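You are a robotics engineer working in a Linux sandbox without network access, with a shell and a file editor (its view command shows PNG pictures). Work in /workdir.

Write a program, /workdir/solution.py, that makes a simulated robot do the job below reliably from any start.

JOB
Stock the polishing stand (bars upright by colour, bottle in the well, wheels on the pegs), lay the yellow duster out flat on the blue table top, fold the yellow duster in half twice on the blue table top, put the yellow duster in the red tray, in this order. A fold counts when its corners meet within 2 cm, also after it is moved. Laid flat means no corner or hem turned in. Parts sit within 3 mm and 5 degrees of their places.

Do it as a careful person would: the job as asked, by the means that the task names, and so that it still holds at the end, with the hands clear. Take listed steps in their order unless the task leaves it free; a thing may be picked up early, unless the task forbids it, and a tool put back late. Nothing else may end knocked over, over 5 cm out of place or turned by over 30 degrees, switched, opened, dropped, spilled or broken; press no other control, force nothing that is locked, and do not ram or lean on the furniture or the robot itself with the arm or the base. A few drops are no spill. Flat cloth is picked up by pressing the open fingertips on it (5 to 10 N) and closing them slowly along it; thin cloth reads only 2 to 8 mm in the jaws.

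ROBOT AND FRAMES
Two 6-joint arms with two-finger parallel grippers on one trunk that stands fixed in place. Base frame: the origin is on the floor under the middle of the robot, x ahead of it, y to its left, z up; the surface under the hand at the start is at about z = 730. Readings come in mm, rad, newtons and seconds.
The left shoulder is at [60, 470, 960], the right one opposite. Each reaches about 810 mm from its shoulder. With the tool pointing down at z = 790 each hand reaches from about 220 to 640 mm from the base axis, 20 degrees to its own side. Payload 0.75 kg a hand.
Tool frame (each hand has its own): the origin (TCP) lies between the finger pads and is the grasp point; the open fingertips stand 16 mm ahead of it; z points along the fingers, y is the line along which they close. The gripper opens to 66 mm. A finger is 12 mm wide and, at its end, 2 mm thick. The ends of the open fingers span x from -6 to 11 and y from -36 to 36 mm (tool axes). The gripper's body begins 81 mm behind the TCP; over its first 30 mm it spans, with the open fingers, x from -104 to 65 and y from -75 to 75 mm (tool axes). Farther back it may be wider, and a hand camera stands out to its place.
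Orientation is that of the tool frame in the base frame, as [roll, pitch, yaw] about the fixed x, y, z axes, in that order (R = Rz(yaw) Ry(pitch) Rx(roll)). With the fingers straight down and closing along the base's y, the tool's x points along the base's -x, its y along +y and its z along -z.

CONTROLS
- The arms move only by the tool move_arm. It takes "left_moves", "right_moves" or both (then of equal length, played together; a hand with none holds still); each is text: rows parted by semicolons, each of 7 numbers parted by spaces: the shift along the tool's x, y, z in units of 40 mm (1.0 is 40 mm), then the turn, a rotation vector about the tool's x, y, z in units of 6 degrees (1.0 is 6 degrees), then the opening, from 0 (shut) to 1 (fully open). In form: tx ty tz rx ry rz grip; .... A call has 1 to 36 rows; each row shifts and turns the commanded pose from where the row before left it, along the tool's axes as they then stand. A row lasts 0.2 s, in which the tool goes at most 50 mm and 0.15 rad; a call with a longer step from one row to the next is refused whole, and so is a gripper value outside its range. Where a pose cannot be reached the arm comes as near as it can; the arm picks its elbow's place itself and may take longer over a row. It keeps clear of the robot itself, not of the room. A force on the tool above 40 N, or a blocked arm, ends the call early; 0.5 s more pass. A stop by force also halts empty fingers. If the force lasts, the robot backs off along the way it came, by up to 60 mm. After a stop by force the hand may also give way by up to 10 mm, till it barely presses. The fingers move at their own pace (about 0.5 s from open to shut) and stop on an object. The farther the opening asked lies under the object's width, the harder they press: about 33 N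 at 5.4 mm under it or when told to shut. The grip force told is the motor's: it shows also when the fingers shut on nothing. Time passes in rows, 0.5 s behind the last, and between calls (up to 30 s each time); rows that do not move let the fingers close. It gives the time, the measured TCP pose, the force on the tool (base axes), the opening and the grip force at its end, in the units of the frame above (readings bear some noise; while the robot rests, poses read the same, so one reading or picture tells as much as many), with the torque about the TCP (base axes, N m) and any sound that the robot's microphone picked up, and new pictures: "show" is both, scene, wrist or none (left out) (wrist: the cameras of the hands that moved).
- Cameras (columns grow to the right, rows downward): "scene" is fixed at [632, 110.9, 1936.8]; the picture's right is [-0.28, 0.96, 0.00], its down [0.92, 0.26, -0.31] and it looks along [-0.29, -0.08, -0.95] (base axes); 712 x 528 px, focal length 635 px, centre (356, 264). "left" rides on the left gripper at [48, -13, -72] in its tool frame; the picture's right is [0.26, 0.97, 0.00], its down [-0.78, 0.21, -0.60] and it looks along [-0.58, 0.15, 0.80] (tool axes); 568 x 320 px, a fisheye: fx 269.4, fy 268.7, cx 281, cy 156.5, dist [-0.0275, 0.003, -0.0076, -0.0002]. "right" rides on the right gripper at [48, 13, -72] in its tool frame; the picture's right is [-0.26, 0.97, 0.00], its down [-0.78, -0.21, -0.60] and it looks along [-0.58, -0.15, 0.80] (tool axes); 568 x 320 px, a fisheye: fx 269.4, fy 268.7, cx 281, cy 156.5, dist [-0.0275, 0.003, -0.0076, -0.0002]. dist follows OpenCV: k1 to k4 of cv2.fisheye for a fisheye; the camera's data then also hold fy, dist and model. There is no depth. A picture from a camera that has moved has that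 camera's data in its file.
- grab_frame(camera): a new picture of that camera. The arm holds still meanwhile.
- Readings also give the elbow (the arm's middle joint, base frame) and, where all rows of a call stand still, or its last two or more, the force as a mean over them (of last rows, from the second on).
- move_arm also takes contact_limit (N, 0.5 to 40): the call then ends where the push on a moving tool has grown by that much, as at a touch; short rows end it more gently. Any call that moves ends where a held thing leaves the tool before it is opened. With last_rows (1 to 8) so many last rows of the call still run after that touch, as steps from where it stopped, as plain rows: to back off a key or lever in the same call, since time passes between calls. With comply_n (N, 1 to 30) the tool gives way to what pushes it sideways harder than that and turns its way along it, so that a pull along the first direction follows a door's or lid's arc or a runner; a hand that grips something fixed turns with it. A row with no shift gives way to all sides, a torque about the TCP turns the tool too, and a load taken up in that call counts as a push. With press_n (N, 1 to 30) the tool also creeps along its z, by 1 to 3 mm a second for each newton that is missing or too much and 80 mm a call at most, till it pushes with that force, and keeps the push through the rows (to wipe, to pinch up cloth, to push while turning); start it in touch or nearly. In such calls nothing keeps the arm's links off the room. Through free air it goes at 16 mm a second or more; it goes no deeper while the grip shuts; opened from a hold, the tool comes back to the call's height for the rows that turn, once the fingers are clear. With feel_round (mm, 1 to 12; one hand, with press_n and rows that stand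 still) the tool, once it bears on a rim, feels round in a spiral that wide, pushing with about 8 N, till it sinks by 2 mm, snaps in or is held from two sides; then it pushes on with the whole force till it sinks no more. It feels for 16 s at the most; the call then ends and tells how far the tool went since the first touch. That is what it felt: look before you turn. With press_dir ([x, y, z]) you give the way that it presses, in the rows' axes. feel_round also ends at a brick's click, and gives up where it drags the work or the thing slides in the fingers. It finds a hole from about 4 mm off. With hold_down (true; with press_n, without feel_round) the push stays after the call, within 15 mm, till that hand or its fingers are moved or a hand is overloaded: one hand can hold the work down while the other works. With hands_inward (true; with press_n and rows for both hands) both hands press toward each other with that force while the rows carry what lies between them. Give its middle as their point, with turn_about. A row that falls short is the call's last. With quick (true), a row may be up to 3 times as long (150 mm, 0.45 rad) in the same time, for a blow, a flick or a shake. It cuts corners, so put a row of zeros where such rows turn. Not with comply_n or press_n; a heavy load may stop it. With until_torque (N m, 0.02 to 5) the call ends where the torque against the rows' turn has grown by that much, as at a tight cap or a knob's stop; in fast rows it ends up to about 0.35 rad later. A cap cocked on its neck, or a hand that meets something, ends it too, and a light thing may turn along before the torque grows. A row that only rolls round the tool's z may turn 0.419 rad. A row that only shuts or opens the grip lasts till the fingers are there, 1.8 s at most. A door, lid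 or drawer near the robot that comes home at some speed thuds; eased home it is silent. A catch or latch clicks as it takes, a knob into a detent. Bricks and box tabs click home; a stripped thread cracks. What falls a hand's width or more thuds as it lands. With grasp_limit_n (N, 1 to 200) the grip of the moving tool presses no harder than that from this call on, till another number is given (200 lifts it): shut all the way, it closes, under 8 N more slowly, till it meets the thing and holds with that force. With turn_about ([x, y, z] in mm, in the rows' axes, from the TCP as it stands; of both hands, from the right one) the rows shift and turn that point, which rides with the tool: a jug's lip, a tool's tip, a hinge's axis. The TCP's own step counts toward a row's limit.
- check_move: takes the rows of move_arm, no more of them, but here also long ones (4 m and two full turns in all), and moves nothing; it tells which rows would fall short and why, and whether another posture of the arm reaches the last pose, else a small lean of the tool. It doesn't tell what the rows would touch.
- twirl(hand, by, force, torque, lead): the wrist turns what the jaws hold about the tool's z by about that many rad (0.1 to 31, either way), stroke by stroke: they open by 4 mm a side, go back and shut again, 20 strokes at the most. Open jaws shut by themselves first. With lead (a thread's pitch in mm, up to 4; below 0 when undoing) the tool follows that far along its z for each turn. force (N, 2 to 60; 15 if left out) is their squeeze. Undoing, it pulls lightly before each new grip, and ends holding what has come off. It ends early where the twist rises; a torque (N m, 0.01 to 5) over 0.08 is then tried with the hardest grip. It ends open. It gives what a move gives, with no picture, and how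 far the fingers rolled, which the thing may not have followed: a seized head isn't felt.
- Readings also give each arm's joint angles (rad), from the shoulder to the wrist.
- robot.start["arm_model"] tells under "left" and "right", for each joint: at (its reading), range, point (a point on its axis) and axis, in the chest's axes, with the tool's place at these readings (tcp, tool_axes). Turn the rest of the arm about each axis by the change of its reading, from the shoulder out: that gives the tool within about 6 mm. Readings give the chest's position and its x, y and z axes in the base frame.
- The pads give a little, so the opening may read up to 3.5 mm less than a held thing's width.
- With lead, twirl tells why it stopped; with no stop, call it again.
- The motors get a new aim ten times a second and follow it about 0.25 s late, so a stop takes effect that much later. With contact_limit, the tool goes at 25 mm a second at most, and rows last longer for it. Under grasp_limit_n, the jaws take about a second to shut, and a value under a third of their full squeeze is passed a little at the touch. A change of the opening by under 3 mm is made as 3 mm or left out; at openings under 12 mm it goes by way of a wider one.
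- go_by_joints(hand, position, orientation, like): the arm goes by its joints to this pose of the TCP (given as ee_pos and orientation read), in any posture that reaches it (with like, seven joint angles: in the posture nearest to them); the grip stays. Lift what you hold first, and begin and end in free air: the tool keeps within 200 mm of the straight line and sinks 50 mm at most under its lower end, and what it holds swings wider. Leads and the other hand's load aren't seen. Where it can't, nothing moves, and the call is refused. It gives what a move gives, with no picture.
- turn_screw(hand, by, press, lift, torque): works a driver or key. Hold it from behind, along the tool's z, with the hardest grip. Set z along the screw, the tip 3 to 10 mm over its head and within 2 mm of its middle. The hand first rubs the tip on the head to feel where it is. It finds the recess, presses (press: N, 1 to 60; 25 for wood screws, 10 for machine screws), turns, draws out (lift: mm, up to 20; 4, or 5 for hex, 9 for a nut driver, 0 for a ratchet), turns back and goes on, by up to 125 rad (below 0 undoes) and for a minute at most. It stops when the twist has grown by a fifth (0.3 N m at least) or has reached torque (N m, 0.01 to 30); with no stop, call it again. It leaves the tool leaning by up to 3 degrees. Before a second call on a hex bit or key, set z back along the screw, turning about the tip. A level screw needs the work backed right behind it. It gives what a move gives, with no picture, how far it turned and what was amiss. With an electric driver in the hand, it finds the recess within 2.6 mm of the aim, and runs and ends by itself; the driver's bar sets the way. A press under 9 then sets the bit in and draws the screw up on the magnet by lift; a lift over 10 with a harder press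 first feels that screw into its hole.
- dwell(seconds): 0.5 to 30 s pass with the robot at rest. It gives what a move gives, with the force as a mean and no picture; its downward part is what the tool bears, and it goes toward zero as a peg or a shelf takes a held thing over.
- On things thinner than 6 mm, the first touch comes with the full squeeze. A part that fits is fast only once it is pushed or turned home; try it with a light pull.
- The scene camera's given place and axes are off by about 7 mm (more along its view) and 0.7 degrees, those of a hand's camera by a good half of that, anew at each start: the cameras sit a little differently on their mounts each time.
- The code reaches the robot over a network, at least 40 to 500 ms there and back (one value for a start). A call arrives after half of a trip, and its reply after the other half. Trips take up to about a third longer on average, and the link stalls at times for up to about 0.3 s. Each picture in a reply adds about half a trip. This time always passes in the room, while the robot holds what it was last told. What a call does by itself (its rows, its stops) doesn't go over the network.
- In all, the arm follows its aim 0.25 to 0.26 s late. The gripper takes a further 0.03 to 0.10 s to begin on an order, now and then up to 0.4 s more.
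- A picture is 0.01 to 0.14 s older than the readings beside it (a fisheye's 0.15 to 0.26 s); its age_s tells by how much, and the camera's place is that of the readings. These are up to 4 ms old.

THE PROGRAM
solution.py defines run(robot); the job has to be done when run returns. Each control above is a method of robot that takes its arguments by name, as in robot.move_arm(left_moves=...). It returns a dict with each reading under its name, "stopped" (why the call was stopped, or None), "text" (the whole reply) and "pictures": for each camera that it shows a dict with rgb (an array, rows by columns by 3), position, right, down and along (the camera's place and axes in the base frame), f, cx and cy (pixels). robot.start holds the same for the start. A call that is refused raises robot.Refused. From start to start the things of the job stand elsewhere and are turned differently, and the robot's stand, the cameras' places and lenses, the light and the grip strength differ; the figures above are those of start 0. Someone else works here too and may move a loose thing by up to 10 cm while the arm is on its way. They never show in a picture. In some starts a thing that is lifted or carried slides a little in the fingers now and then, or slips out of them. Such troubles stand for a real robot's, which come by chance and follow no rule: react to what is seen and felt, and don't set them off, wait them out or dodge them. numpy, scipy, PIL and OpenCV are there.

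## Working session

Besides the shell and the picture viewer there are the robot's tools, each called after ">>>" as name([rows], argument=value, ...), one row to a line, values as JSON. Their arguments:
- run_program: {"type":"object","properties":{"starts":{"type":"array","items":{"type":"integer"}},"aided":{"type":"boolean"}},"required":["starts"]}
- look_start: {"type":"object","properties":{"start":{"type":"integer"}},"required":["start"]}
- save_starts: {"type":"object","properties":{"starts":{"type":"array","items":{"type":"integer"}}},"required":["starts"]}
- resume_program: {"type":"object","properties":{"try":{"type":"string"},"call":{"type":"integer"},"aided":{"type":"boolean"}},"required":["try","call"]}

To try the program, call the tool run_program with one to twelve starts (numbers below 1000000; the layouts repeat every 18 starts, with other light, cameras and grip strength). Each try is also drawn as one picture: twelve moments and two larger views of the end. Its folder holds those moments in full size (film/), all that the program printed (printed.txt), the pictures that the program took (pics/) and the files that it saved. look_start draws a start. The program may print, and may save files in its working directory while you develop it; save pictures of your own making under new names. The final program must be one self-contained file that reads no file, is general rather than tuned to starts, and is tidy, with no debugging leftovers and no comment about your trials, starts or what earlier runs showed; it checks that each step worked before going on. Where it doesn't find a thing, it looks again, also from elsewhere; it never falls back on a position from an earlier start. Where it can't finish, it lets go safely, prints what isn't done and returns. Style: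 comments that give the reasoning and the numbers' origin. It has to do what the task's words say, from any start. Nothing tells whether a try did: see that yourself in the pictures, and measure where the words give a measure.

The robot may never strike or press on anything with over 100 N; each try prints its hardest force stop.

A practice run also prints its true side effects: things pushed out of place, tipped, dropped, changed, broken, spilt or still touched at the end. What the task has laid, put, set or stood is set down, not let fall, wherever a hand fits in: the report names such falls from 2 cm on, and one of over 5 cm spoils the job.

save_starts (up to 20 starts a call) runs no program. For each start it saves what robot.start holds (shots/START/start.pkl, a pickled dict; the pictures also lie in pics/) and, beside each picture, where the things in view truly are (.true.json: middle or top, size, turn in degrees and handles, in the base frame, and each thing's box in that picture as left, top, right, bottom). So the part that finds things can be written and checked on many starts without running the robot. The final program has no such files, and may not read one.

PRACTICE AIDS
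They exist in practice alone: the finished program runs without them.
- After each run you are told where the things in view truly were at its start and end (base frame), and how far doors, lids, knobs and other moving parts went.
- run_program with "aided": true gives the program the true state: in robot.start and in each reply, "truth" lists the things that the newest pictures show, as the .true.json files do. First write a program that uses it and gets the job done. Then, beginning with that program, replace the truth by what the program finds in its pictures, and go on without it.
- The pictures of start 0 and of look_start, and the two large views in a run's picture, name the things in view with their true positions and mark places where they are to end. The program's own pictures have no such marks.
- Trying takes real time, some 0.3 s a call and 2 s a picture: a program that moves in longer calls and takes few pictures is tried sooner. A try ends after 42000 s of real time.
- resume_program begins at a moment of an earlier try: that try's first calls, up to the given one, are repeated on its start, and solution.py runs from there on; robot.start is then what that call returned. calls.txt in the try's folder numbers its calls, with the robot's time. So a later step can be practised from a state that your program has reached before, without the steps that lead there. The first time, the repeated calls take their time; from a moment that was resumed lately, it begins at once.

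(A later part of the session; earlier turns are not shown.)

```bash
cd /workdir && cat src/80_fold.py src/90_job.py
```

```text
# ---------------------------------------------------------------- folding, and the tray

HALF = SIDE / 2
SPINE_SPAN = 46.0                       # a pinch this wide bends the duster sharply where the first fold is to be
OUTSIDE = 7.0                           # a finger that is to catch an edge sets down so far from it, for the camera's error


class Folder(Spreader):

    def fold_across(self, cloth):
        """The first fold. Both hands lift the duster by its middle line, so that the halves hang down evenly
        and no corner is bent in the jaws. Then they draw it forward onto the table, with the hems trailing."""
        middle, ahead, _ = cloth.frame()
        corners = cloth.quad()
        right, left = (corners[np.argsort(side * corners @ left_of(ahead))[:2]].mean(0) for side in (1, -1))
        across = unit(left - right)
        centre, width = cloth.chord((left + right) / 2, across, 24)
        pair = self.best_pair(*(self.pinch_options(arm, centre + side * (width / 2 - 8) * across, across, (0,), SPINE_SPAN)
                                for arm, side in zip(self.arms, (1, -1))))
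        if not pair:
            self.slide(cloth, -angle_of(ahead), self.bed - (5, 8))
            raise Lost
        # A little tension, and the slack that the duster lay with, keep the fold straight between the hands.
        apart = self.pinch_both(*pair[1:], SPINE_SPAN, together=True) + 4 + np.clip(0.7 * (SIDE - width), 0, 6)
        hang, end = HALF - SPINE_SPAN / 2 + 3, np.array([PLATFORM_X + 278, self.bed[1] - 5])
        # The hems touch down at once and are swept 60 mm along the table, so that they can't turn under.
        # Then the hands come down on the arc on which a chain that drags on the table is just taut.
        start = end - (hang + 60) * X
        lay = [(hang + 48, hang + 2), (hang, 0.86 * hang), (0.72 * hang, 0.72 * hang), (0.45 * hang, 0.56 * hang),
               (0.2 * hang, 0.32 * hang), (3, 22), (0, 9)]
        self.carry_both([at(middle, 0.6 * hang), at(middle, hang + 25), at(start, hang + 25)], apart, 15)
        self.carry_both([at(end - step * X, height) for step, height in lay], apart, 14)
        self.let_go(*self.arms)

    def straddle(self, arm, edge, inward, span, thickness):
        """Take all the layers at an edge: one finger pins them, while the other comes from outside and
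        pushes them up into a ridge. A pinch from above would get the top layer only."""
        level = self.pinch_pose(arm, edge + (span / 2 - OUTSIDE) * inward, left_of(inward), span=span)
        if level is None:
            raise Lost
        # The inner finger stands on the pressed layers, and the outer one has to graze the table all the same.
        pin = at(edge + (span - OUTSIDE) * inward, thickness)
        pose = self.pinning(pin, level.R, -inward, span, thickness)
        self.touch(arm, pose, span, PRESS)
        pin, widths = pin + arm.pose.p - pose.p, closing(span, 5)
        self.stroke(arm, [self.pinning(pin, level.R, -inward, max(width, 6), thickness) for width in widths], widths, PRESS)
        note("pinched", arm.name, pin - (0, 0, 730), tips(arm) - pin, arm.width)
        self.check_hold(arm)

    def fold_along(self, cloth):
        """The second fold: the left hand brings the strip's left end onto its right end."""
        arm, (middle, ahead, size) = self.left, cloth.frame()
        end, out = cloth.end(left_of(ahead), size[0], middle, 90)
        self.straddle(arm, cloth.nearest(end), -out, 60, 2.4)
        # The distance to the free end tells how much of the strip's length is in the jaws.
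        end, way = self.duster().end(-out, size[0], middle, 90)
        start, heading = tips(arm)[:2], heading_of(arm.pose)
        tab = SIDE - (end - start) @ way
        note("tab", tab)
        # Some 90 mm are free between the jaws and the fold. On a higher arc the resting half would be dragged.
        run = -(SIDE - 2 * tab) * out
        self.carry(arm, [at(start + part * run, height) for part, height in ((0.06, 29), (0.25, 78), (0.45, 98), (0.6, 93))], heading, 13)
        # It may have slid all the same, so the rest of the way goes by a new look at its end.
        end, way = self.duster().end(-out, size[0], middle, 60)
        start, turn = tips(arm)[:2], wrap(angle_of(way) - angle_of(-out))
        run = end - (tab + 2) * way - start
        note("end", end, turn / DEG, run)
        self.carry(arm, [at(start + part * run, height) for part, height in ((0.45, 67), (0.88, 36), (1, 16))], heading + turn, 13)
        # The rear finger stays, and the front one makes room for the end to unroll.
        parts = np.linspace(0.25, 1, 4)
        self.play({arm: [arm.pose.moved(part * np.r_[20 * way, 6]) for part in parts]}, {arm: np.maximum(13, 40 * parts)})
        self.go(arm, hovering(arm.pose, FLIGHT), speed=15)
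        # That end stays curled from the jaws: stroke it out, at its middle and near the loose corners.
        self.release()
        packet = self.duster()
        cloth_truth(self, "= curled")
        end, way = packet.end(way, size[0], packet.frame()[0], 60)
        for aside, back in ((25, 85), (-45, 75)):
            self.unroll(end + aside * left_of(way) - back * way, way, 15, 4 * LAYER)

    def into_tray(self, cloth):
        """Take the packet by the edge of its last fold, and lay it in the tray with that edge in front."""
        arm, (middle, ahead, size) = self.left, cloth.frame()
        edge, out = cloth.end(left_of(ahead), size[0], middle, 60)
        self.straddle(arm, cloth.nearest(edge), -out, 52, 4.0)
        self.find_tray(self.look())
        way, start = self.tray.R[:2, 1], tips(arm)[:2]
        end, heading = self.tray.p[:2] + 44 * way, heading_of(arm.pose) + angle_of(way) - angle_of(out)
        # Hung up, the layers would shift on each other. So the packet is drawn over the rim.
        self.carry(arm, [at(start + 5 * out, 50), at(end - 130 * way, 70), at(end - 50 * way, 60), at(end - 10 * way, 35), at(end, 20)],
                   heading, 12)
        # The ridge in the jaws has shifted them too. That goes back if one finger pins them while the other lets it down.
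        self.press(arm, PRESS, 10)
        pin, level, widths = tips(arm) - np.r_[arm.width / 2 * way, 0], arm.pose.R, np.linspace(13, 43, 8)
        self.stroke(arm, [self.pinning(pin, level, way, width, 0.0) for width in widths], widths, PRESS)
        self.go(arm, hovering(arm.pose, FLIGHT), speed=15)

    def in_tray(self, cloth):
        return np.abs(self.tray.inv()(np.c_[cloth.outline, np.zeros(len(cloth.outline))])[:, :2]).max() < TRAY_HALF

    def fold_and_stow(self, cloth):
        """Take the flat duster through both folds and into the tray. False if it has to be spread anew."""
        # Each step with the height at which the outline then lies, and the test that it has to pass.
        steps = [(self.fold_across, 2 * LAYER, lambda cloth: cloth.folded(SIDE)),
                 (self.fold_along, 3 * LAYER, lambda cloth: cloth.folded(HALF)),
                 (self.into_tray, 3 * LAYER + TRAY_FLOOR, lambda cloth: cloth.folded(HALF) and self.in_tray(cloth))]
        as_before = lambda cloth: cloth.flat(BLUNT + 4)
        for step, height, worked in steps:
            for _ in range(4):
                try:
                    step(cloth)
                except Lost:
                    note("LOST", step.__name__, [l.split(", in ")[1] for l in traceback.format_exc().split("\n") if ", in " in l][1:])
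                    pass
                self.release()
                cloth = self.duster(height)
                report(self, step.__name__, cloth, worked(cloth))  # dbg
                if worked(cloth) or not as_before(cloth):
                    break
            if not worked(cloth):
                return False
            as_before = worked
        return True
# ---------------------------------------------------------------- the job

def see_to_stand(world):
    """Stock the stand. Returns what isn't done."""
    try:
        world.stock()
    except Failed as reason:
        world.park()
        return [str(reason)]
    return []


def see_to_duster(world):
    """Spread, fold and stow the duster, anew if a fold comes out untidy. Returns what isn't done."""
    try:
        while not world.fold_and_stow(world.spread()):
            pass
    except (Failed, Lost):
        return ["the duster is not folded twice and in the tray"]
    return []


def run(robot):
    world = Folder(robot)
    try:
        world.calibrate()
        if not any(world.find_tray(world.look()) for _ in range(3)):
            raise Failed("the tray was not found")
        see_to_stand(world)
        # The duster has been swung about beside the stand, so that is checked once more in the end.
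        undone = see_to_duster(world) + see_to_stand(world)
    except (Failed, robot.Refused) as reason:
        undone = ["the job: %s" % reason]
    for words in undone:
        print("Not done:", words)
```

```bash
cd /workdir && cat dev/main_g.py dev/debug.py && cat dev/resume.txt | tail -5 && cat build.py
```

```text
import resource
PEEK = True
def run(robot):
    path = resumed(robot)
    w = restore(Folder, robot, path) if path else Folder(Spy(robot))
    try:
        if not path:
            w.calibrate(); w.find_tray(w.look()); note('STOCKED', see_to_stand(w)); checkpoint(w)
        note('bed', w.bed, 'RSS', resource.getrusage(0).ru_maxrss // 1024)
        w.moves_left = 22
        note('DUSTER', see_to_duster(w))
        note('STAND', see_to_stand(w), 'RSS', resource.getrusage(0).ru_maxrss // 1024)
    except Exception:
        note(traceback.format_exc())
import pickle, time, traceback
np.set_printoptions(suppress=True, precision=1, linewidth=220)
_OUT = open('out.txt', 'w')
_STATE = {'n': 0, 't': 0, 'log': [], 'w0': time.time()}
def note(*words):
    print('[%d %.0fs %.0fw]' % (_STATE['n'], _STATE['t'], time.time() - _STATE['w0']), *[('%.2f' % w if isinstance(w, float) else w) for w in words], file=_OUT, flush=True)
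class Spy:
    def __init__(s, robot): s.r = robot; s.start = robot.start; s.Refused = robot.Refused; s.truth = robot.start.get('truth')
    def __getattr__(s, name):
        def call(**k):
            r = getattr(s.r, name)(**k); _STATE['n'] += 1; _STATE['t'] = r.get('time', _STATE['t'])
            if r.get('truth'): s.truth = r['truth']
            s.last = r
            if r.get('stopped'): note('STOP', r['stopped'][:70])
            ex = [l for l in r['text'].split('\n') if not l.startswith(('time', 'left_', 'right_', 'chest', 'left joints', 'right joints', 'taken', 'stopped', 'stops so far'))]
            if ex: note('TEXT', ' / '.join(ex)[:200])
            return r
        return call
_look = World.look
def _spy_look(self, arm=None):
    v = _look(self, arm)
    d = dict(rgb=v.rgb.astype(np.uint8), lens=v.lens.__dict__, p=v.pose.p, R=v.pose.R, clear=np.packbits(v.clear), ref=v.reference, name=arm.name if arm else 'scene',
             truth=getattr(self.robot, 'truth', None), hands={a.name: (a.pose.p, a.pose.R, a.width) for a in self.arms}, given={k: self.given[k] + self.errors[k] for k in ('stand', 'table') if k in self.given})
    pickle.dump(d, open('v%03d.pkl' % _STATE['n'], 'wb'))
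    v.number = _STATE['n']
    return v
World.look = _spy_look
def save_world(w, f='world.pkl'):
    pickle.dump(dict(errors=w.errors, given={k: (v.p, v.R) if isinstance(v, Pose) else v for k, v in w.given.items()}, refs=w.references), open(f, 'wb'))
class _P(pickle.Pickler):
    def persistent_id(s, o):
        if isinstance(o, Pose): return ('Pose', o.p, o.R)
        if isinstance(o, Part): return ('Part', o.colour, o.pose.p, o.pose.R)
        if isinstance(o, Arm): return ('Arm', o.name)
        if isinstance(o, (View, Matches, Spy)): return ('none',)
        return None
def checkpoint(w, tag=''):
    note('CHECKPOINT', tag)
    d = {k: v for k, v in w.__dict__.items() if k not in ('robot', 'sightings', 'left', 'right', 'arms')}
    _P(open('ck%03d.pkl' % _STATE['n'], 'wb')).dump(dict(w=d, arms={a.name: a.__dict__ for a in w.arms}, n=_STATE['n'], truth=w.robot.truth))
def restore(cls, robot, path):
    w = cls.__new__(cls); w.robot = Spy(robot); w.left = Arm.__new__(Arm); w.right = Arm.__new__(Arm); w.arms = (w.left, w.right); w.sightings = []
    class U(pickle.Unpickler):
        def persistent_load(s, i): return Pose(i[1], i[2]) if i[0] == 'Pose' else getattr(w, i[1]) if i[0] == 'Arm' else Part(i[1], Pose(i[2], i[3])) if i[0] == 'Part' else None
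    d = U(open(path, 'rb')).load(); w.__dict__.update(d['w'])
    for k, v in d['arms'].items(): getattr(w, k).__dict__.update(v)
    _STATE['n'] = d['n']
    if not w.robot.truth: w.robot.truth = d['truth']
    return w
def resumed(robot):
    """The checkpoint, of those named in dev/resume.txt, that fits the state in which this run begins."""
    if robot.start['time'] < 0.5: return None
    class U(pickle.Unpickler):
        def persistent_load(s, i): return i
    def miss(path):
        d = U(open(path, 'rb')).load()
        return sum(norm(d['arms'][n]['read_pose'][1] - robot.start[n + '_ee_pos']) for n in ('left', 'right'))
    paths = ['/workdir/runs/' + l.strip() for l in open('/workdir/dev/resume.txt') if l.strip()]
    best = min(paths, key=miss); note('resumed', best, miss(best))
    return best
def true(w, name): return [t for t in (w.robot.truth or []) if t['name'] == name]
def cloth_truth(w, tag=''):
    if tag in ('tent', 'sheet', 'laid') or tag.endswith('!'): w.look()
    t = true(w, 'yellow duster')
    if not t: note(tag, 'no cloth truth'); return None
    c = np.array(t[0]['own_corners']); c[:, 2] -= 730
    note(tag, 'CLOTH', c.astype(int).tolist(), 'top', t[0]['top_z'] - 730, 'open', t[0].get('lies_open'))
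    return c
def report(w, tag, cloth, ok=None):
    t = true(w, 'yellow duster'); m, ahead, size = cloth.frame()
    words = [np.round(size), 'short %d' % cloth.shortfalls().max(), 'fill %.3f' % (cloth.area / size.prod()), round(angle_of(ahead) / DEG), ok]
    if t:
        t = t[0]; c = np.array(t['own_corners']) - (0, 0, 730)
        local = np.c_[(c[:, :2] - m) @ np.array([ahead, left_of(ahead)]).T, c[:, 2]]
        gaps = [(round(norm(c[i] - c[j])), round(norm((c[i] - c[j])[:2]))) for i in range(4) for j in range(i) if norm(c[i] - c[j]) < 120]
        words = [np.round(local).astype(int).tolist(), 'top', round(t['top_z'] - 730), 'GAP', gaps if len(gaps) < 3 else np.max(gaps, 0)] + words
    note('=', tag, *words); checkpoint(w)
    if ok is not None and PEEK:
        for side in (1, -1) if size.max() > 200 else (-1,):
            spy_corner(w, m - (size[0] / 2 - 15) * ahead + side * (size[1] / 2 - 15) * left_of(ahead))
        w.park()
PEEK = False
079_start0/ck300.pkl
079_start0/ck280.pkl
086_start0/ck334.pkl
086_start0/ck301.pkl
093_start0/ck300.pkl
import sys,glob,re
parts=sorted(glob.glob('/workdir/src/*.py'))
txt='\n\n'.join(open(p).read().strip('\n')+'\n' for p in parts)
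open('/workdir/dev/lib.py','w').write(txt)
if len(sys.argv)>1:
    txt+='\n\n'+open('/workdir/dev/debug.py').read()+'\n\n'+open(sys.argv[1]).read()
else:
    txt='\n'.join(l for l in txt.split('\n') if not (l.endswith('# dbg') or re.match(r'\s*(note|cloth_truth|checkpoint|spy_corner)\(',l)))
    compile(txt,'solution','exec')
open('/workdir/solution.py','w').write(txt)
```

```bash
cd /workdir && cat src/70_duster.py
```

```text
# ---------------------------------------------------------------- spreading the duster
#
# The duster keeps a crease wherever it is bent back sharply. So a corner that may be turned in is never
# pinched, and the piece in the jaws, which can't turn over, always goes in front when the duster is laid.

X, Y = np.eye(2)
# A hem is pinched with one finger on the bare table, so that no strip is left over that could turn under.
HEM_DEPTH, HEM_END = SPAN / 2 - 3.5, 15.0
HANG = SIDE - 14                        # of the duster below two such pinches
TRAIL = SIDE * 2 ** 0.5 - 28            # and below one such pinch
LAYER = 2.5                             # the duster's thickness
LONG_GRIP = 185.0                       # hands farther apart than this lean little, and hold most of a hem
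OPEN_SHARE = 0.72                       # a duster that covers more of its area can't be lying double
TOE = 15 * DEG                          # bows the hanging duster so that its lower corners point away from the robot


class Spreader(Pincher):
    true_hem = X                        # the direction from the hem that the last lay left free, into the duster
    moves_left = 90                     # it takes about ten to spread it, but luck varies widely

    @property
    def lane(self):
        """From where to where along y the table is free between stand and tray."""
        return self.stand(box_points(*STAND_BOX))[:, 1].max(), self.tray(TRAY)[:, 1].min()

    @property
    def bed(self):
        """The middle of the duster's place: in that lane, as near as platform and table allow."""
        near = max(PLATFORM_X + 84, self.table.p[0] - TABLE_HALF[0] + 20)
        # The right arm runs out of reach when the table stands far to the left, so keep to the stand's side.
        return np.array([near + SIDE / 2, min(self.lane[0] + SIDE / 2 + 34, np.mean(self.lane))])

    @property
    def farthest(self):
        """How far ahead the fingertips may go, for the rails on the wall."""
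        return self.table.p[0] + TABLE_HALF[0] - 46

    def duster(self, height=2.0):
        """The duster's outline in a new picture from above."""
        for _ in range(3):
            view = self.look()
            cloth = cloth_in(view, height)
            if cloth:
                self.find_tray(view)
                return cloth
        raise Lost

    def within_reach(self, middle, apart, toe=0.0):
        """Whether both hands, side by side, can hold the duster so far apart about this point."""
        columns, body = self.obstacles(), hand_points(8)
        return all(any(arm.room(pose) > 0.08 and columns.clearance(pose(body)) > 10 and pose(HAND_BODY)[:, 2].min() > TABLE_Z + 15
                       for pose in reaching(arm, middle + side * apart / 2 * np.r_[Y, 0], -side * np.pi / 2,
                                            least_lean(apart), self.rolls[arm.name] - side * toe))
                   for arm, side in zip(self.arms, (1, -1)))

    def hem_grip(self, cloth, hem, exact, deeper=0.0, away=False):
        """Both hands' poses as far apart on a hem as they can get, or None. With the hands side by side the
        hem faces the robot, or else `away` from it. An `exact` grip has both corners with the ridges along the hem."""
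        stations = [HEM_END, hem.length - HEM_END]
        if not exact:
            stations += [station for trim in (20, 45, 70) for station in (HEM_END + trim, hem.length - HEM_END - trim)
                         if hem.length - trim > LONG_GRIP + 2 * HEM_END]
        options, grips = {}, []
        for arm, station in itertools.product(self.arms, stations):
            at_corner = station < 30 or hem.whole and station > hem.length - 30
            spot = cloth.nearest(hem.start + station * hem.way) + (HEM_DEPTH + deeper) * hem.inward
            turns = (-10, 0, 10) if exact else (-10, 0, 10, 80, 90, 100) if at_corner else (-20, -10, 0, 10, 20, 70, 90, 110)
            options[arm, station] = self.pinch_options(arm, spot, hem.way, turns, SPAN)
        for left, right in itertools.permutations(stations, 2):
            if (abs(left - right) > min(LONG_GRIP, hem.length - 2 * HEM_END - 1)
                    and (cross(hem.inward, hem.way) * (left - right) < 0) == away):
                pair = self.best_pair(options[self.left, left], options[self.right, right])
                if pair:
                    grips.append((pair[0] - abs(left - right) / 20, *pair[1:]))
        return min(grips, key=lambda grip: grip[0])[1:] if grips else None

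    def take_hem(self, hem, grip):
        """Pinch a hem. Returns how far apart to hold the hands, the y for their middle that keeps the duster
        in its lane, and how long it hangs."""
        note("HEM", hem.start, hem.end, hem.chance, hem.doubt)
        apart = self.pinch_both(*grip) - 5
        spare = max(0.0, SIDE - 2 * HEM_END - apart)        # of the held hem, beyond the second hand
        corner_right = norm(tips(self.right)[:2] - hem.start) < hem.length / 2
        self.true_hem = X if spare > 0.8 * SIDE or hem.whole else Y if corner_right else -Y
        return apart, self.bed[1] - spare * (0.45 if corner_right else 0.0), np.hypot(HANG, 0.7 * spare)

    def fling(self, points, apart, toe=0.0):
        """Lift what both hands hold to the first of the points, take it through the others and let go."""
        here, start = (tips(self.left) + tips(self.right))[:2] / 2, points[0]
        via = at((2 * here + start[:2]) / 3, 0.5 * (start[2] - TABLE_Z))
        self.carry_both([via, start - 45 * UP, start], apart, toe=toe, fling=points[1:])
        self.let_go(*self.arms)

    def lay_back(self, hem, grip):
        """Take the duster by a hem that faces the robot, and lay it on its place from the far edge to the near one."""
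        apart, y, length = self.take_hem(hem, grip)
        end, toe = np.array([self.bed[0] - SIDE / 2 + 30, y]), TOE * (apart > LONG_GRIP)
        run = min(265.0, self.farthest - 70 - end[0])
        while run > 200 and not self.within_reach(at(end + run * X, length + 40), apart, toe):
            run -= 5
        note("run", run, apart)
        self.fling(flinging(end, X, run - 230, run, length), apart, toe)

    def lay_forward(self, hem, grip, away):
        """Take the duster by a hem and lay it so that the opposite hem lies before the robot.

        If the held hem faces the robot, this turns the duster over, and that hem is laid back on top of it.
        """
        apart, y, length = self.take_hem(hem, grip)
        end = np.array([self.bed[0] + SIDE / 2, y])
        start = max(0.0, end[0] - self.farthest + 30)
        while start < 80 and not self.within_reach(at(end - start * X, length + 40), apart):
            start += 5
        points = flinging(end, -X, start, 205, length)
        limit = end[0] - (0 if away else 95)
        while len(points) > 5 and not (points[-1][0] <= limit and self.within_reach(points[-1], apart)
                                       and self.within_reach(at(points[-1], 14), apart) | (not away)):
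            points.pop()
        x, height = points[-1][0], points[-1][2] - TABLE_Z
        rest = [(x, 14)] if away else [(x, 0.7 * height), (x - 20, 0.4 * height), (x - 55, 26), (x - 80, 13)]
        note("run", start, apart, x, height)
        if height > 14:
            points += list(paced([points[-1], *(at((x, y), height) for x, height in rest)], 24))[1:]
        self.true_hem = X
        self.fling(points, apart)

    def facing(self, cloth, hem):
        """The turn, and the place for the duster's middle, that bring a hem before both hands; or None."""
        angle = -angle_of(hem.inward)
        outline, ends = ((points - cloth.middle) @ rot_z(angle)[:2, :2].T for points in (cloth.outline, np.array([hem.start, hem.end])))
        near = self.bed[0] - SIDE / 2 + 8 if hem.length > LONG_GRIP else PLATFORM_X + 135     # close hands lean apart
        goal = np.array([min(near - ends[0, 0], self.farthest + 10 - outline[:, 0].max()), self.lane[0] + 28 - outline[:, 1].min()])
        reach = norm(goal + ends - self.right.shoulder[:2]).min()
        fits = goal[1] + outline[:, 1].max() < self.lane[1] + 10 and reach < 665 and abs(angle) < 75 * DEG    # more crumples it
        return (angle, goal) if fits and (abs(angle) > 10 * DEG or norm(goal - cloth.middle) > 12) else None

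    def slide(self, cloth, angle, goal):
        """Press both open fingertips on the duster's middle, and turn and shift it on the table."""
        arm, parts = self.left, eased(max(abs(angle) / 0.1, norm(goal - cloth.middle) / 8))
        heading = bearing(arm, (goal + cloth.middle) / 2) - angle / 2
        for lean in np.arange(0, 37, 9) * DEG:
            path = [tips_at(at(cloth.middle + part * (goal - cloth.middle), 0), heading + part * angle, lean) for part in [0, *parts]]
            if min(arm.room(pose) for pose in [hovering(path[0], 75), *path]) > 0.02:
                break
        note("SLIDE", angle / DEG, cloth.middle, goal)
        self.touch(arm, path[0], FULL_OPEN, 4)
        self.stroke(arm, [pose.raised(tips(arm)[2] - TABLE_Z) for pose in path[1:]], FULL_OPEN, 4)
        self.go(arm, hovering(arm.pose, FLIGHT), speed=15)
        self.true_hem = X

    def trail(self, cloth, deeper, repeats):
        """Hang the duster from one of its tips, which untangles it, and lay it out from there."""
        # It folds most easily along its threads, and those run with the hems.
        places = [(-corner.inward, [(corner.point + (HEM_END + deeper) * leg + (HEM_DEPTH + deeper) * unit(other - other @ leg * leg), leg)
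                                    if corner.angle > 70 * DEG else (corner.inside(28 + deeper), leg)
                                    for leg, other in itertools.permutations(corner.legs)])
                  for corner in sorted(cloth.corners(), key=lambda corner: -corner.chance)]
        skip = max(0, repeats - 1) % 3          # taken by the same tip again, it falls the same way
        places = places[skip:] + places[:skip]
        for arm, (out, spots) in itertools.product(self.arms, places + [(X, [(cloth.middle, X), (cloth.middle, Y)])]):
            options = [option for spot, way in spots for option in self.pinch_options(arm, spot, way, (-10, 0, 10), SPAN + deeper)]
            if options:
                break
        # The tip is to go in front, and the wrist has to be able to turn it there.
        turn = self.trail_course() - angle_of(out)
        pose = min(options, key=lambda option: option[0] + abs(wrap(heading_of(option[1]) + turn + 45 * DEG)), default=(0, None))[1]
        self.pinch(arm, pose, SPAN + deeper)
        if arm is self.left:
            self.lay_trail(-45 * DEG + np.clip(wrap(heading_of(pose) + turn + 45 * DEG), -0.8, 0.8))
        else:                           # only fetch it
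            self.carry(arm, [tips(arm) + 380 * UP, at(self.bed - (60, 60), 380)])

    def trail_course(self):
        return max(42 * DEG, np.arccos(min(1.0, (self.farthest - 75 - PLATFORM_X - 130) / TRAIL)))

    def lay_trail(self, heading):
        """Lay what the left hand holds from the near right to the far left. What hangs lowest is always one of
        the duster's own corners, and that comes to lie before both hands."""
        arm, way = self.left, rot_z(self.trail_course())[:2, 0]
        end = np.array([PLATFORM_X + 130, self.bed[1] - 145]) + TRAIL * way
        start, *points = flinging(end, -way, TRAIL - 240, TRAIL - 10, TRAIL + 15)
        self.carry(arm, [at(tips(arm), max(200, tips(arm)[2] - TABLE_Z)), start - 40 * UP, start], heading, fling=points)
        self.let_go(arm)
        self.true_hem = X

    def pinning(self, point, level, way, width, step):
        """The pose with one fingertip at a point and the other `width` away along `way`, lower by `step`.
        Without that step the hand has the axes `level`."""
        R = rot(np.arctan(step / max(width, 25)) * np.cross(UP, np.r_[way, 0])) @ level
        return Pose(point - R @ PINCH + R[:, 1] * np.sign(R[:2, 1] @ way) * width / 2, R)

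    def unroll(self, spot, way, lead, thickness, turns=(0, -15, 15)):
        """Set the shut jaws down `lead` mm before a spot and slide them there. Then one fingertip pins the duster,
        and the other, a layer higher, strokes on along `way`."""
        options = [(*option, arm) for arm in self.arms
                   for option in self.pinch_options(arm, spot + 33 * way, left_of(way), turns, FULL_OPEN)]
        for _, level, arm in sorted(options, key=lambda option: option[0]):
            along = unit(level.R[:2, 1]) * np.sign(level.R[:2, 1] @ way)
            pin = spot + 25 * (way - along)
            first, last = (self.pinning(at(point, thickness), level.R, along, 0, -LAYER) for point in (pin - lead * along, pin))
            if min(arm.room(first), arm.room(hovering(first, 75))) > 0.02:
                self.park(self.other(arm))
                self.fly(arm, hovering(first, 75), opening=0)
                self.go(arm, first.raised(4), last.raised(4), speed=10)
                self.press(arm, 4, 4 + thickness)
                pin, widths = tips(arm), np.linspace(13, FULL_OPEN, 11)
                self.stroke(arm, [self.pinning(pin, level.R, along, width, -LAYER) for width in widths], widths, 4)
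                note("unroll", arm.name, pin - (0, 0, 730), tips(arm) - pin)
                self.go(arm, hovering(arm.pose, FLIGHT), speed=15)
                return
        note("unroll out of reach")

    def iron(self, cloth, corners):
        """Open corners that are turned onto the duster."""
        middle = cloth.quad().mean(0)
        for corner in corners:
            out, short = unit(corner - middle), norm(cloth.nearest(corner) - corner)
            note("IRON", corner, short)
            # The corner's tip lies twice as far in as its fold.
            self.unroll(corner - (2 * short + 15) * out, out, 0, LAYER, range(-45, 46, 15))

    def put_down(self, arm):
        """Lay what one hand holds on the duster's place, clear of stand and tray, and let go."""
        end = self.bed - (SIDE / 2 - 30, 95)
        try:
            if holding(arm) and tips(arm)[2] > TABLE_Z + 60:
                if arm is self.left:
                    return self.lay_trail(None)
                self.carry(arm, [at(end + step * X, height) for step, height in ((190, 300), (120, 220), (20, 60), (0, 12))],
                           heading_of(arm.pose))
        except Lost:
            pass
        self.let_go(arm)

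    def release(self):
        """Put down whatever the hands hold, and take them out of the picture. The left has more reach and goes last."""
        if holding(self.left) and self.right.width < 16:
            self.let_go(self.right)
            self.park(self.right)
        for arm in sorted(self.arms, key=holding):
            if arm.width < 16:
                self.put_down(arm)
            self.park(arm)

    def likely_hems(self, cloth, last, sheet):
        """The hems worth pinching after the lay `last`, the most promising first."""
        opened = cloth.area > OPEN_SHARE * SIDE ** 2
        # Where that lay should have left a true hem, it may look less like one.
        trust = {"O": 0.6, "F": 0.6, "W": 0.2}.get(last, 0.0)
        # If the duster has come out short, the hem that was held is the one that lies turned in.
        suspect = opened and last in ("W", "L") and not (sheet and cloth.frame()[2][0] > SIDE - 8)

        def merit(hem):
            place = -1 if suspect and hem.inward[0] > 0.7 else hem.inward @ (self.true_hem * (not suspect, 1))
            return 2 * place + 4 * hem.chance + 3 * hem.whole + min(hem.length, SIDE - 10) / 12 - max(hem.doubt, 2.5)

        # On an open duster any long hem is a better bet than to begin anew.
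        hems = [hem for hem in (cloth.sides() if sheet else cloth.hems()) if opened and hem.length > LONG_GRIP
                or hem.chance + trust * (hem.inward @ self.true_hem > 0.5) > 0.58]
        return sorted(hems, key=merit, reverse=True)

    def next_move(self, cloth, done):
        """A letter for the move that the duster needs next, and that move. `done` has the letters so far:
        Trail, Walk along a part of a hem, Lay by a whole hem, Forward, Over, Iron, Rotate, and ! where one failed."""
        failures, share = done[-6:].count("!"), cloth.area / SIDE ** 2
        lays = "".join(letter for letter in done.split("T")[-1] if letter in "WLFO")
        opened, turned, deeper = share > OPEN_SHARE, lays.endswith(("O", "F")), 3.0 * (failures % 3)
        anew = "T", lambda: self.trail(cloth, 2 * deeper, done[len(done.rstrip("T!")):].count("T"))
        # A duster that lies double passes for a smaller one, and a lay by its corners only clamps the layers.
        doubled = lays.endswith("LL") and not opened
        if not (done or opened) or doubled or len(lays) + failures >= (14 if opened or turned else 7 if share > 0.6 else 4):
            return anew
        sheet = share > 0.85 and cloth.square()
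        if (sheet or turned) and not done.endswith("I"):
            corners = [corner for corner, short in zip(cloth.quad(), cloth.shortfalls())
                       if BLUNT <= short < 45 and (sheet or corner[0] < cloth.middle[0])]
            if corners:
                return "I", lambda: self.iron(cloth, corners)
        # A corner that ironing hasn't opened is turned under. If a fling doesn't free it, it has to come on top.
        since = done.replace("O", "T").split("T")[-1]
        over = sheet and since.count("LI") + since.count("WI") > 1
        hems = self.likely_hems(cloth, lays[-1:], sheet)
        for hem in hems:
            for away, exact in itertools.product((False, True), (True, False) if hem.whole else (False,)):
                if away and not (hem.whole or opened and hem.length > LONG_GRIP + 2 * HEM_END):
                    continue
                grip = self.hem_grip(cloth, hem, exact, deeper, away)
                if grip and (away or over):
                    return "F" if away else "O", lambda: self.lay_forward(hem, grip, away)
                if grip:
                    return "L" if hem.whole else "W", lambda: self.lay_back(hem, grip)
                if hem.whole and not exact and hem.inward[0] > 0.8 and not done.endswith("R") and self.facing(cloth, hem):
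                    return "R", lambda: self.slide(cloth, *self.facing(cloth, hem))
        for hem in hems if "R" not in done[-2:] else ():
            if self.facing(cloth, hem):
                return "R", lambda: self.slide(cloth, *self.facing(cloth, hem))
        return anew

    def spread(self):
        """Lay the duster out flat. Returns its outline.

        Trailed, it shows a corner with a stretch of its hems. Held there and at a point of one hem, it hangs
        with that corner's other hem free, and so that shows whole when it is laid. By that it is laid out.
        """
        done = ""
        while self.moves_left > 0:
            self.moves_left -= 1
            try:
                cloth = self.duster()
                cloth_truth(self, "SPREAD?")
                note("RECT", cloth.frame()[2], cloth.shortfalls(), cloth.area ** .5, [(round(float(k.doubt), 1), round(float(k.chance), 1)) for k in cloth.corners() if k.doubt < 4.5], [(round(h.length), h.whole) for h in cloth.hems()])
                self.done = done  # dbg
                checkpoint(self)
                # A corner that has been ironed open stands up a little, and so looks shorter.
                if cloth.flat(BLUNT + 4 * done.endswith("I")):
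                    note("FLAT")
                    return cloth
                letter, move = self.next_move(cloth, done)
                done += letter
                note("DOING", done)
                move()
            except Lost:
                done += "!"
                note("LOST", done, [l.split(", in ")[1] for l in traceback.format_exc().split("\n") if ", in " in l][1:])
            self.release()
        raise Failed("the duster could not be laid out flat")
```

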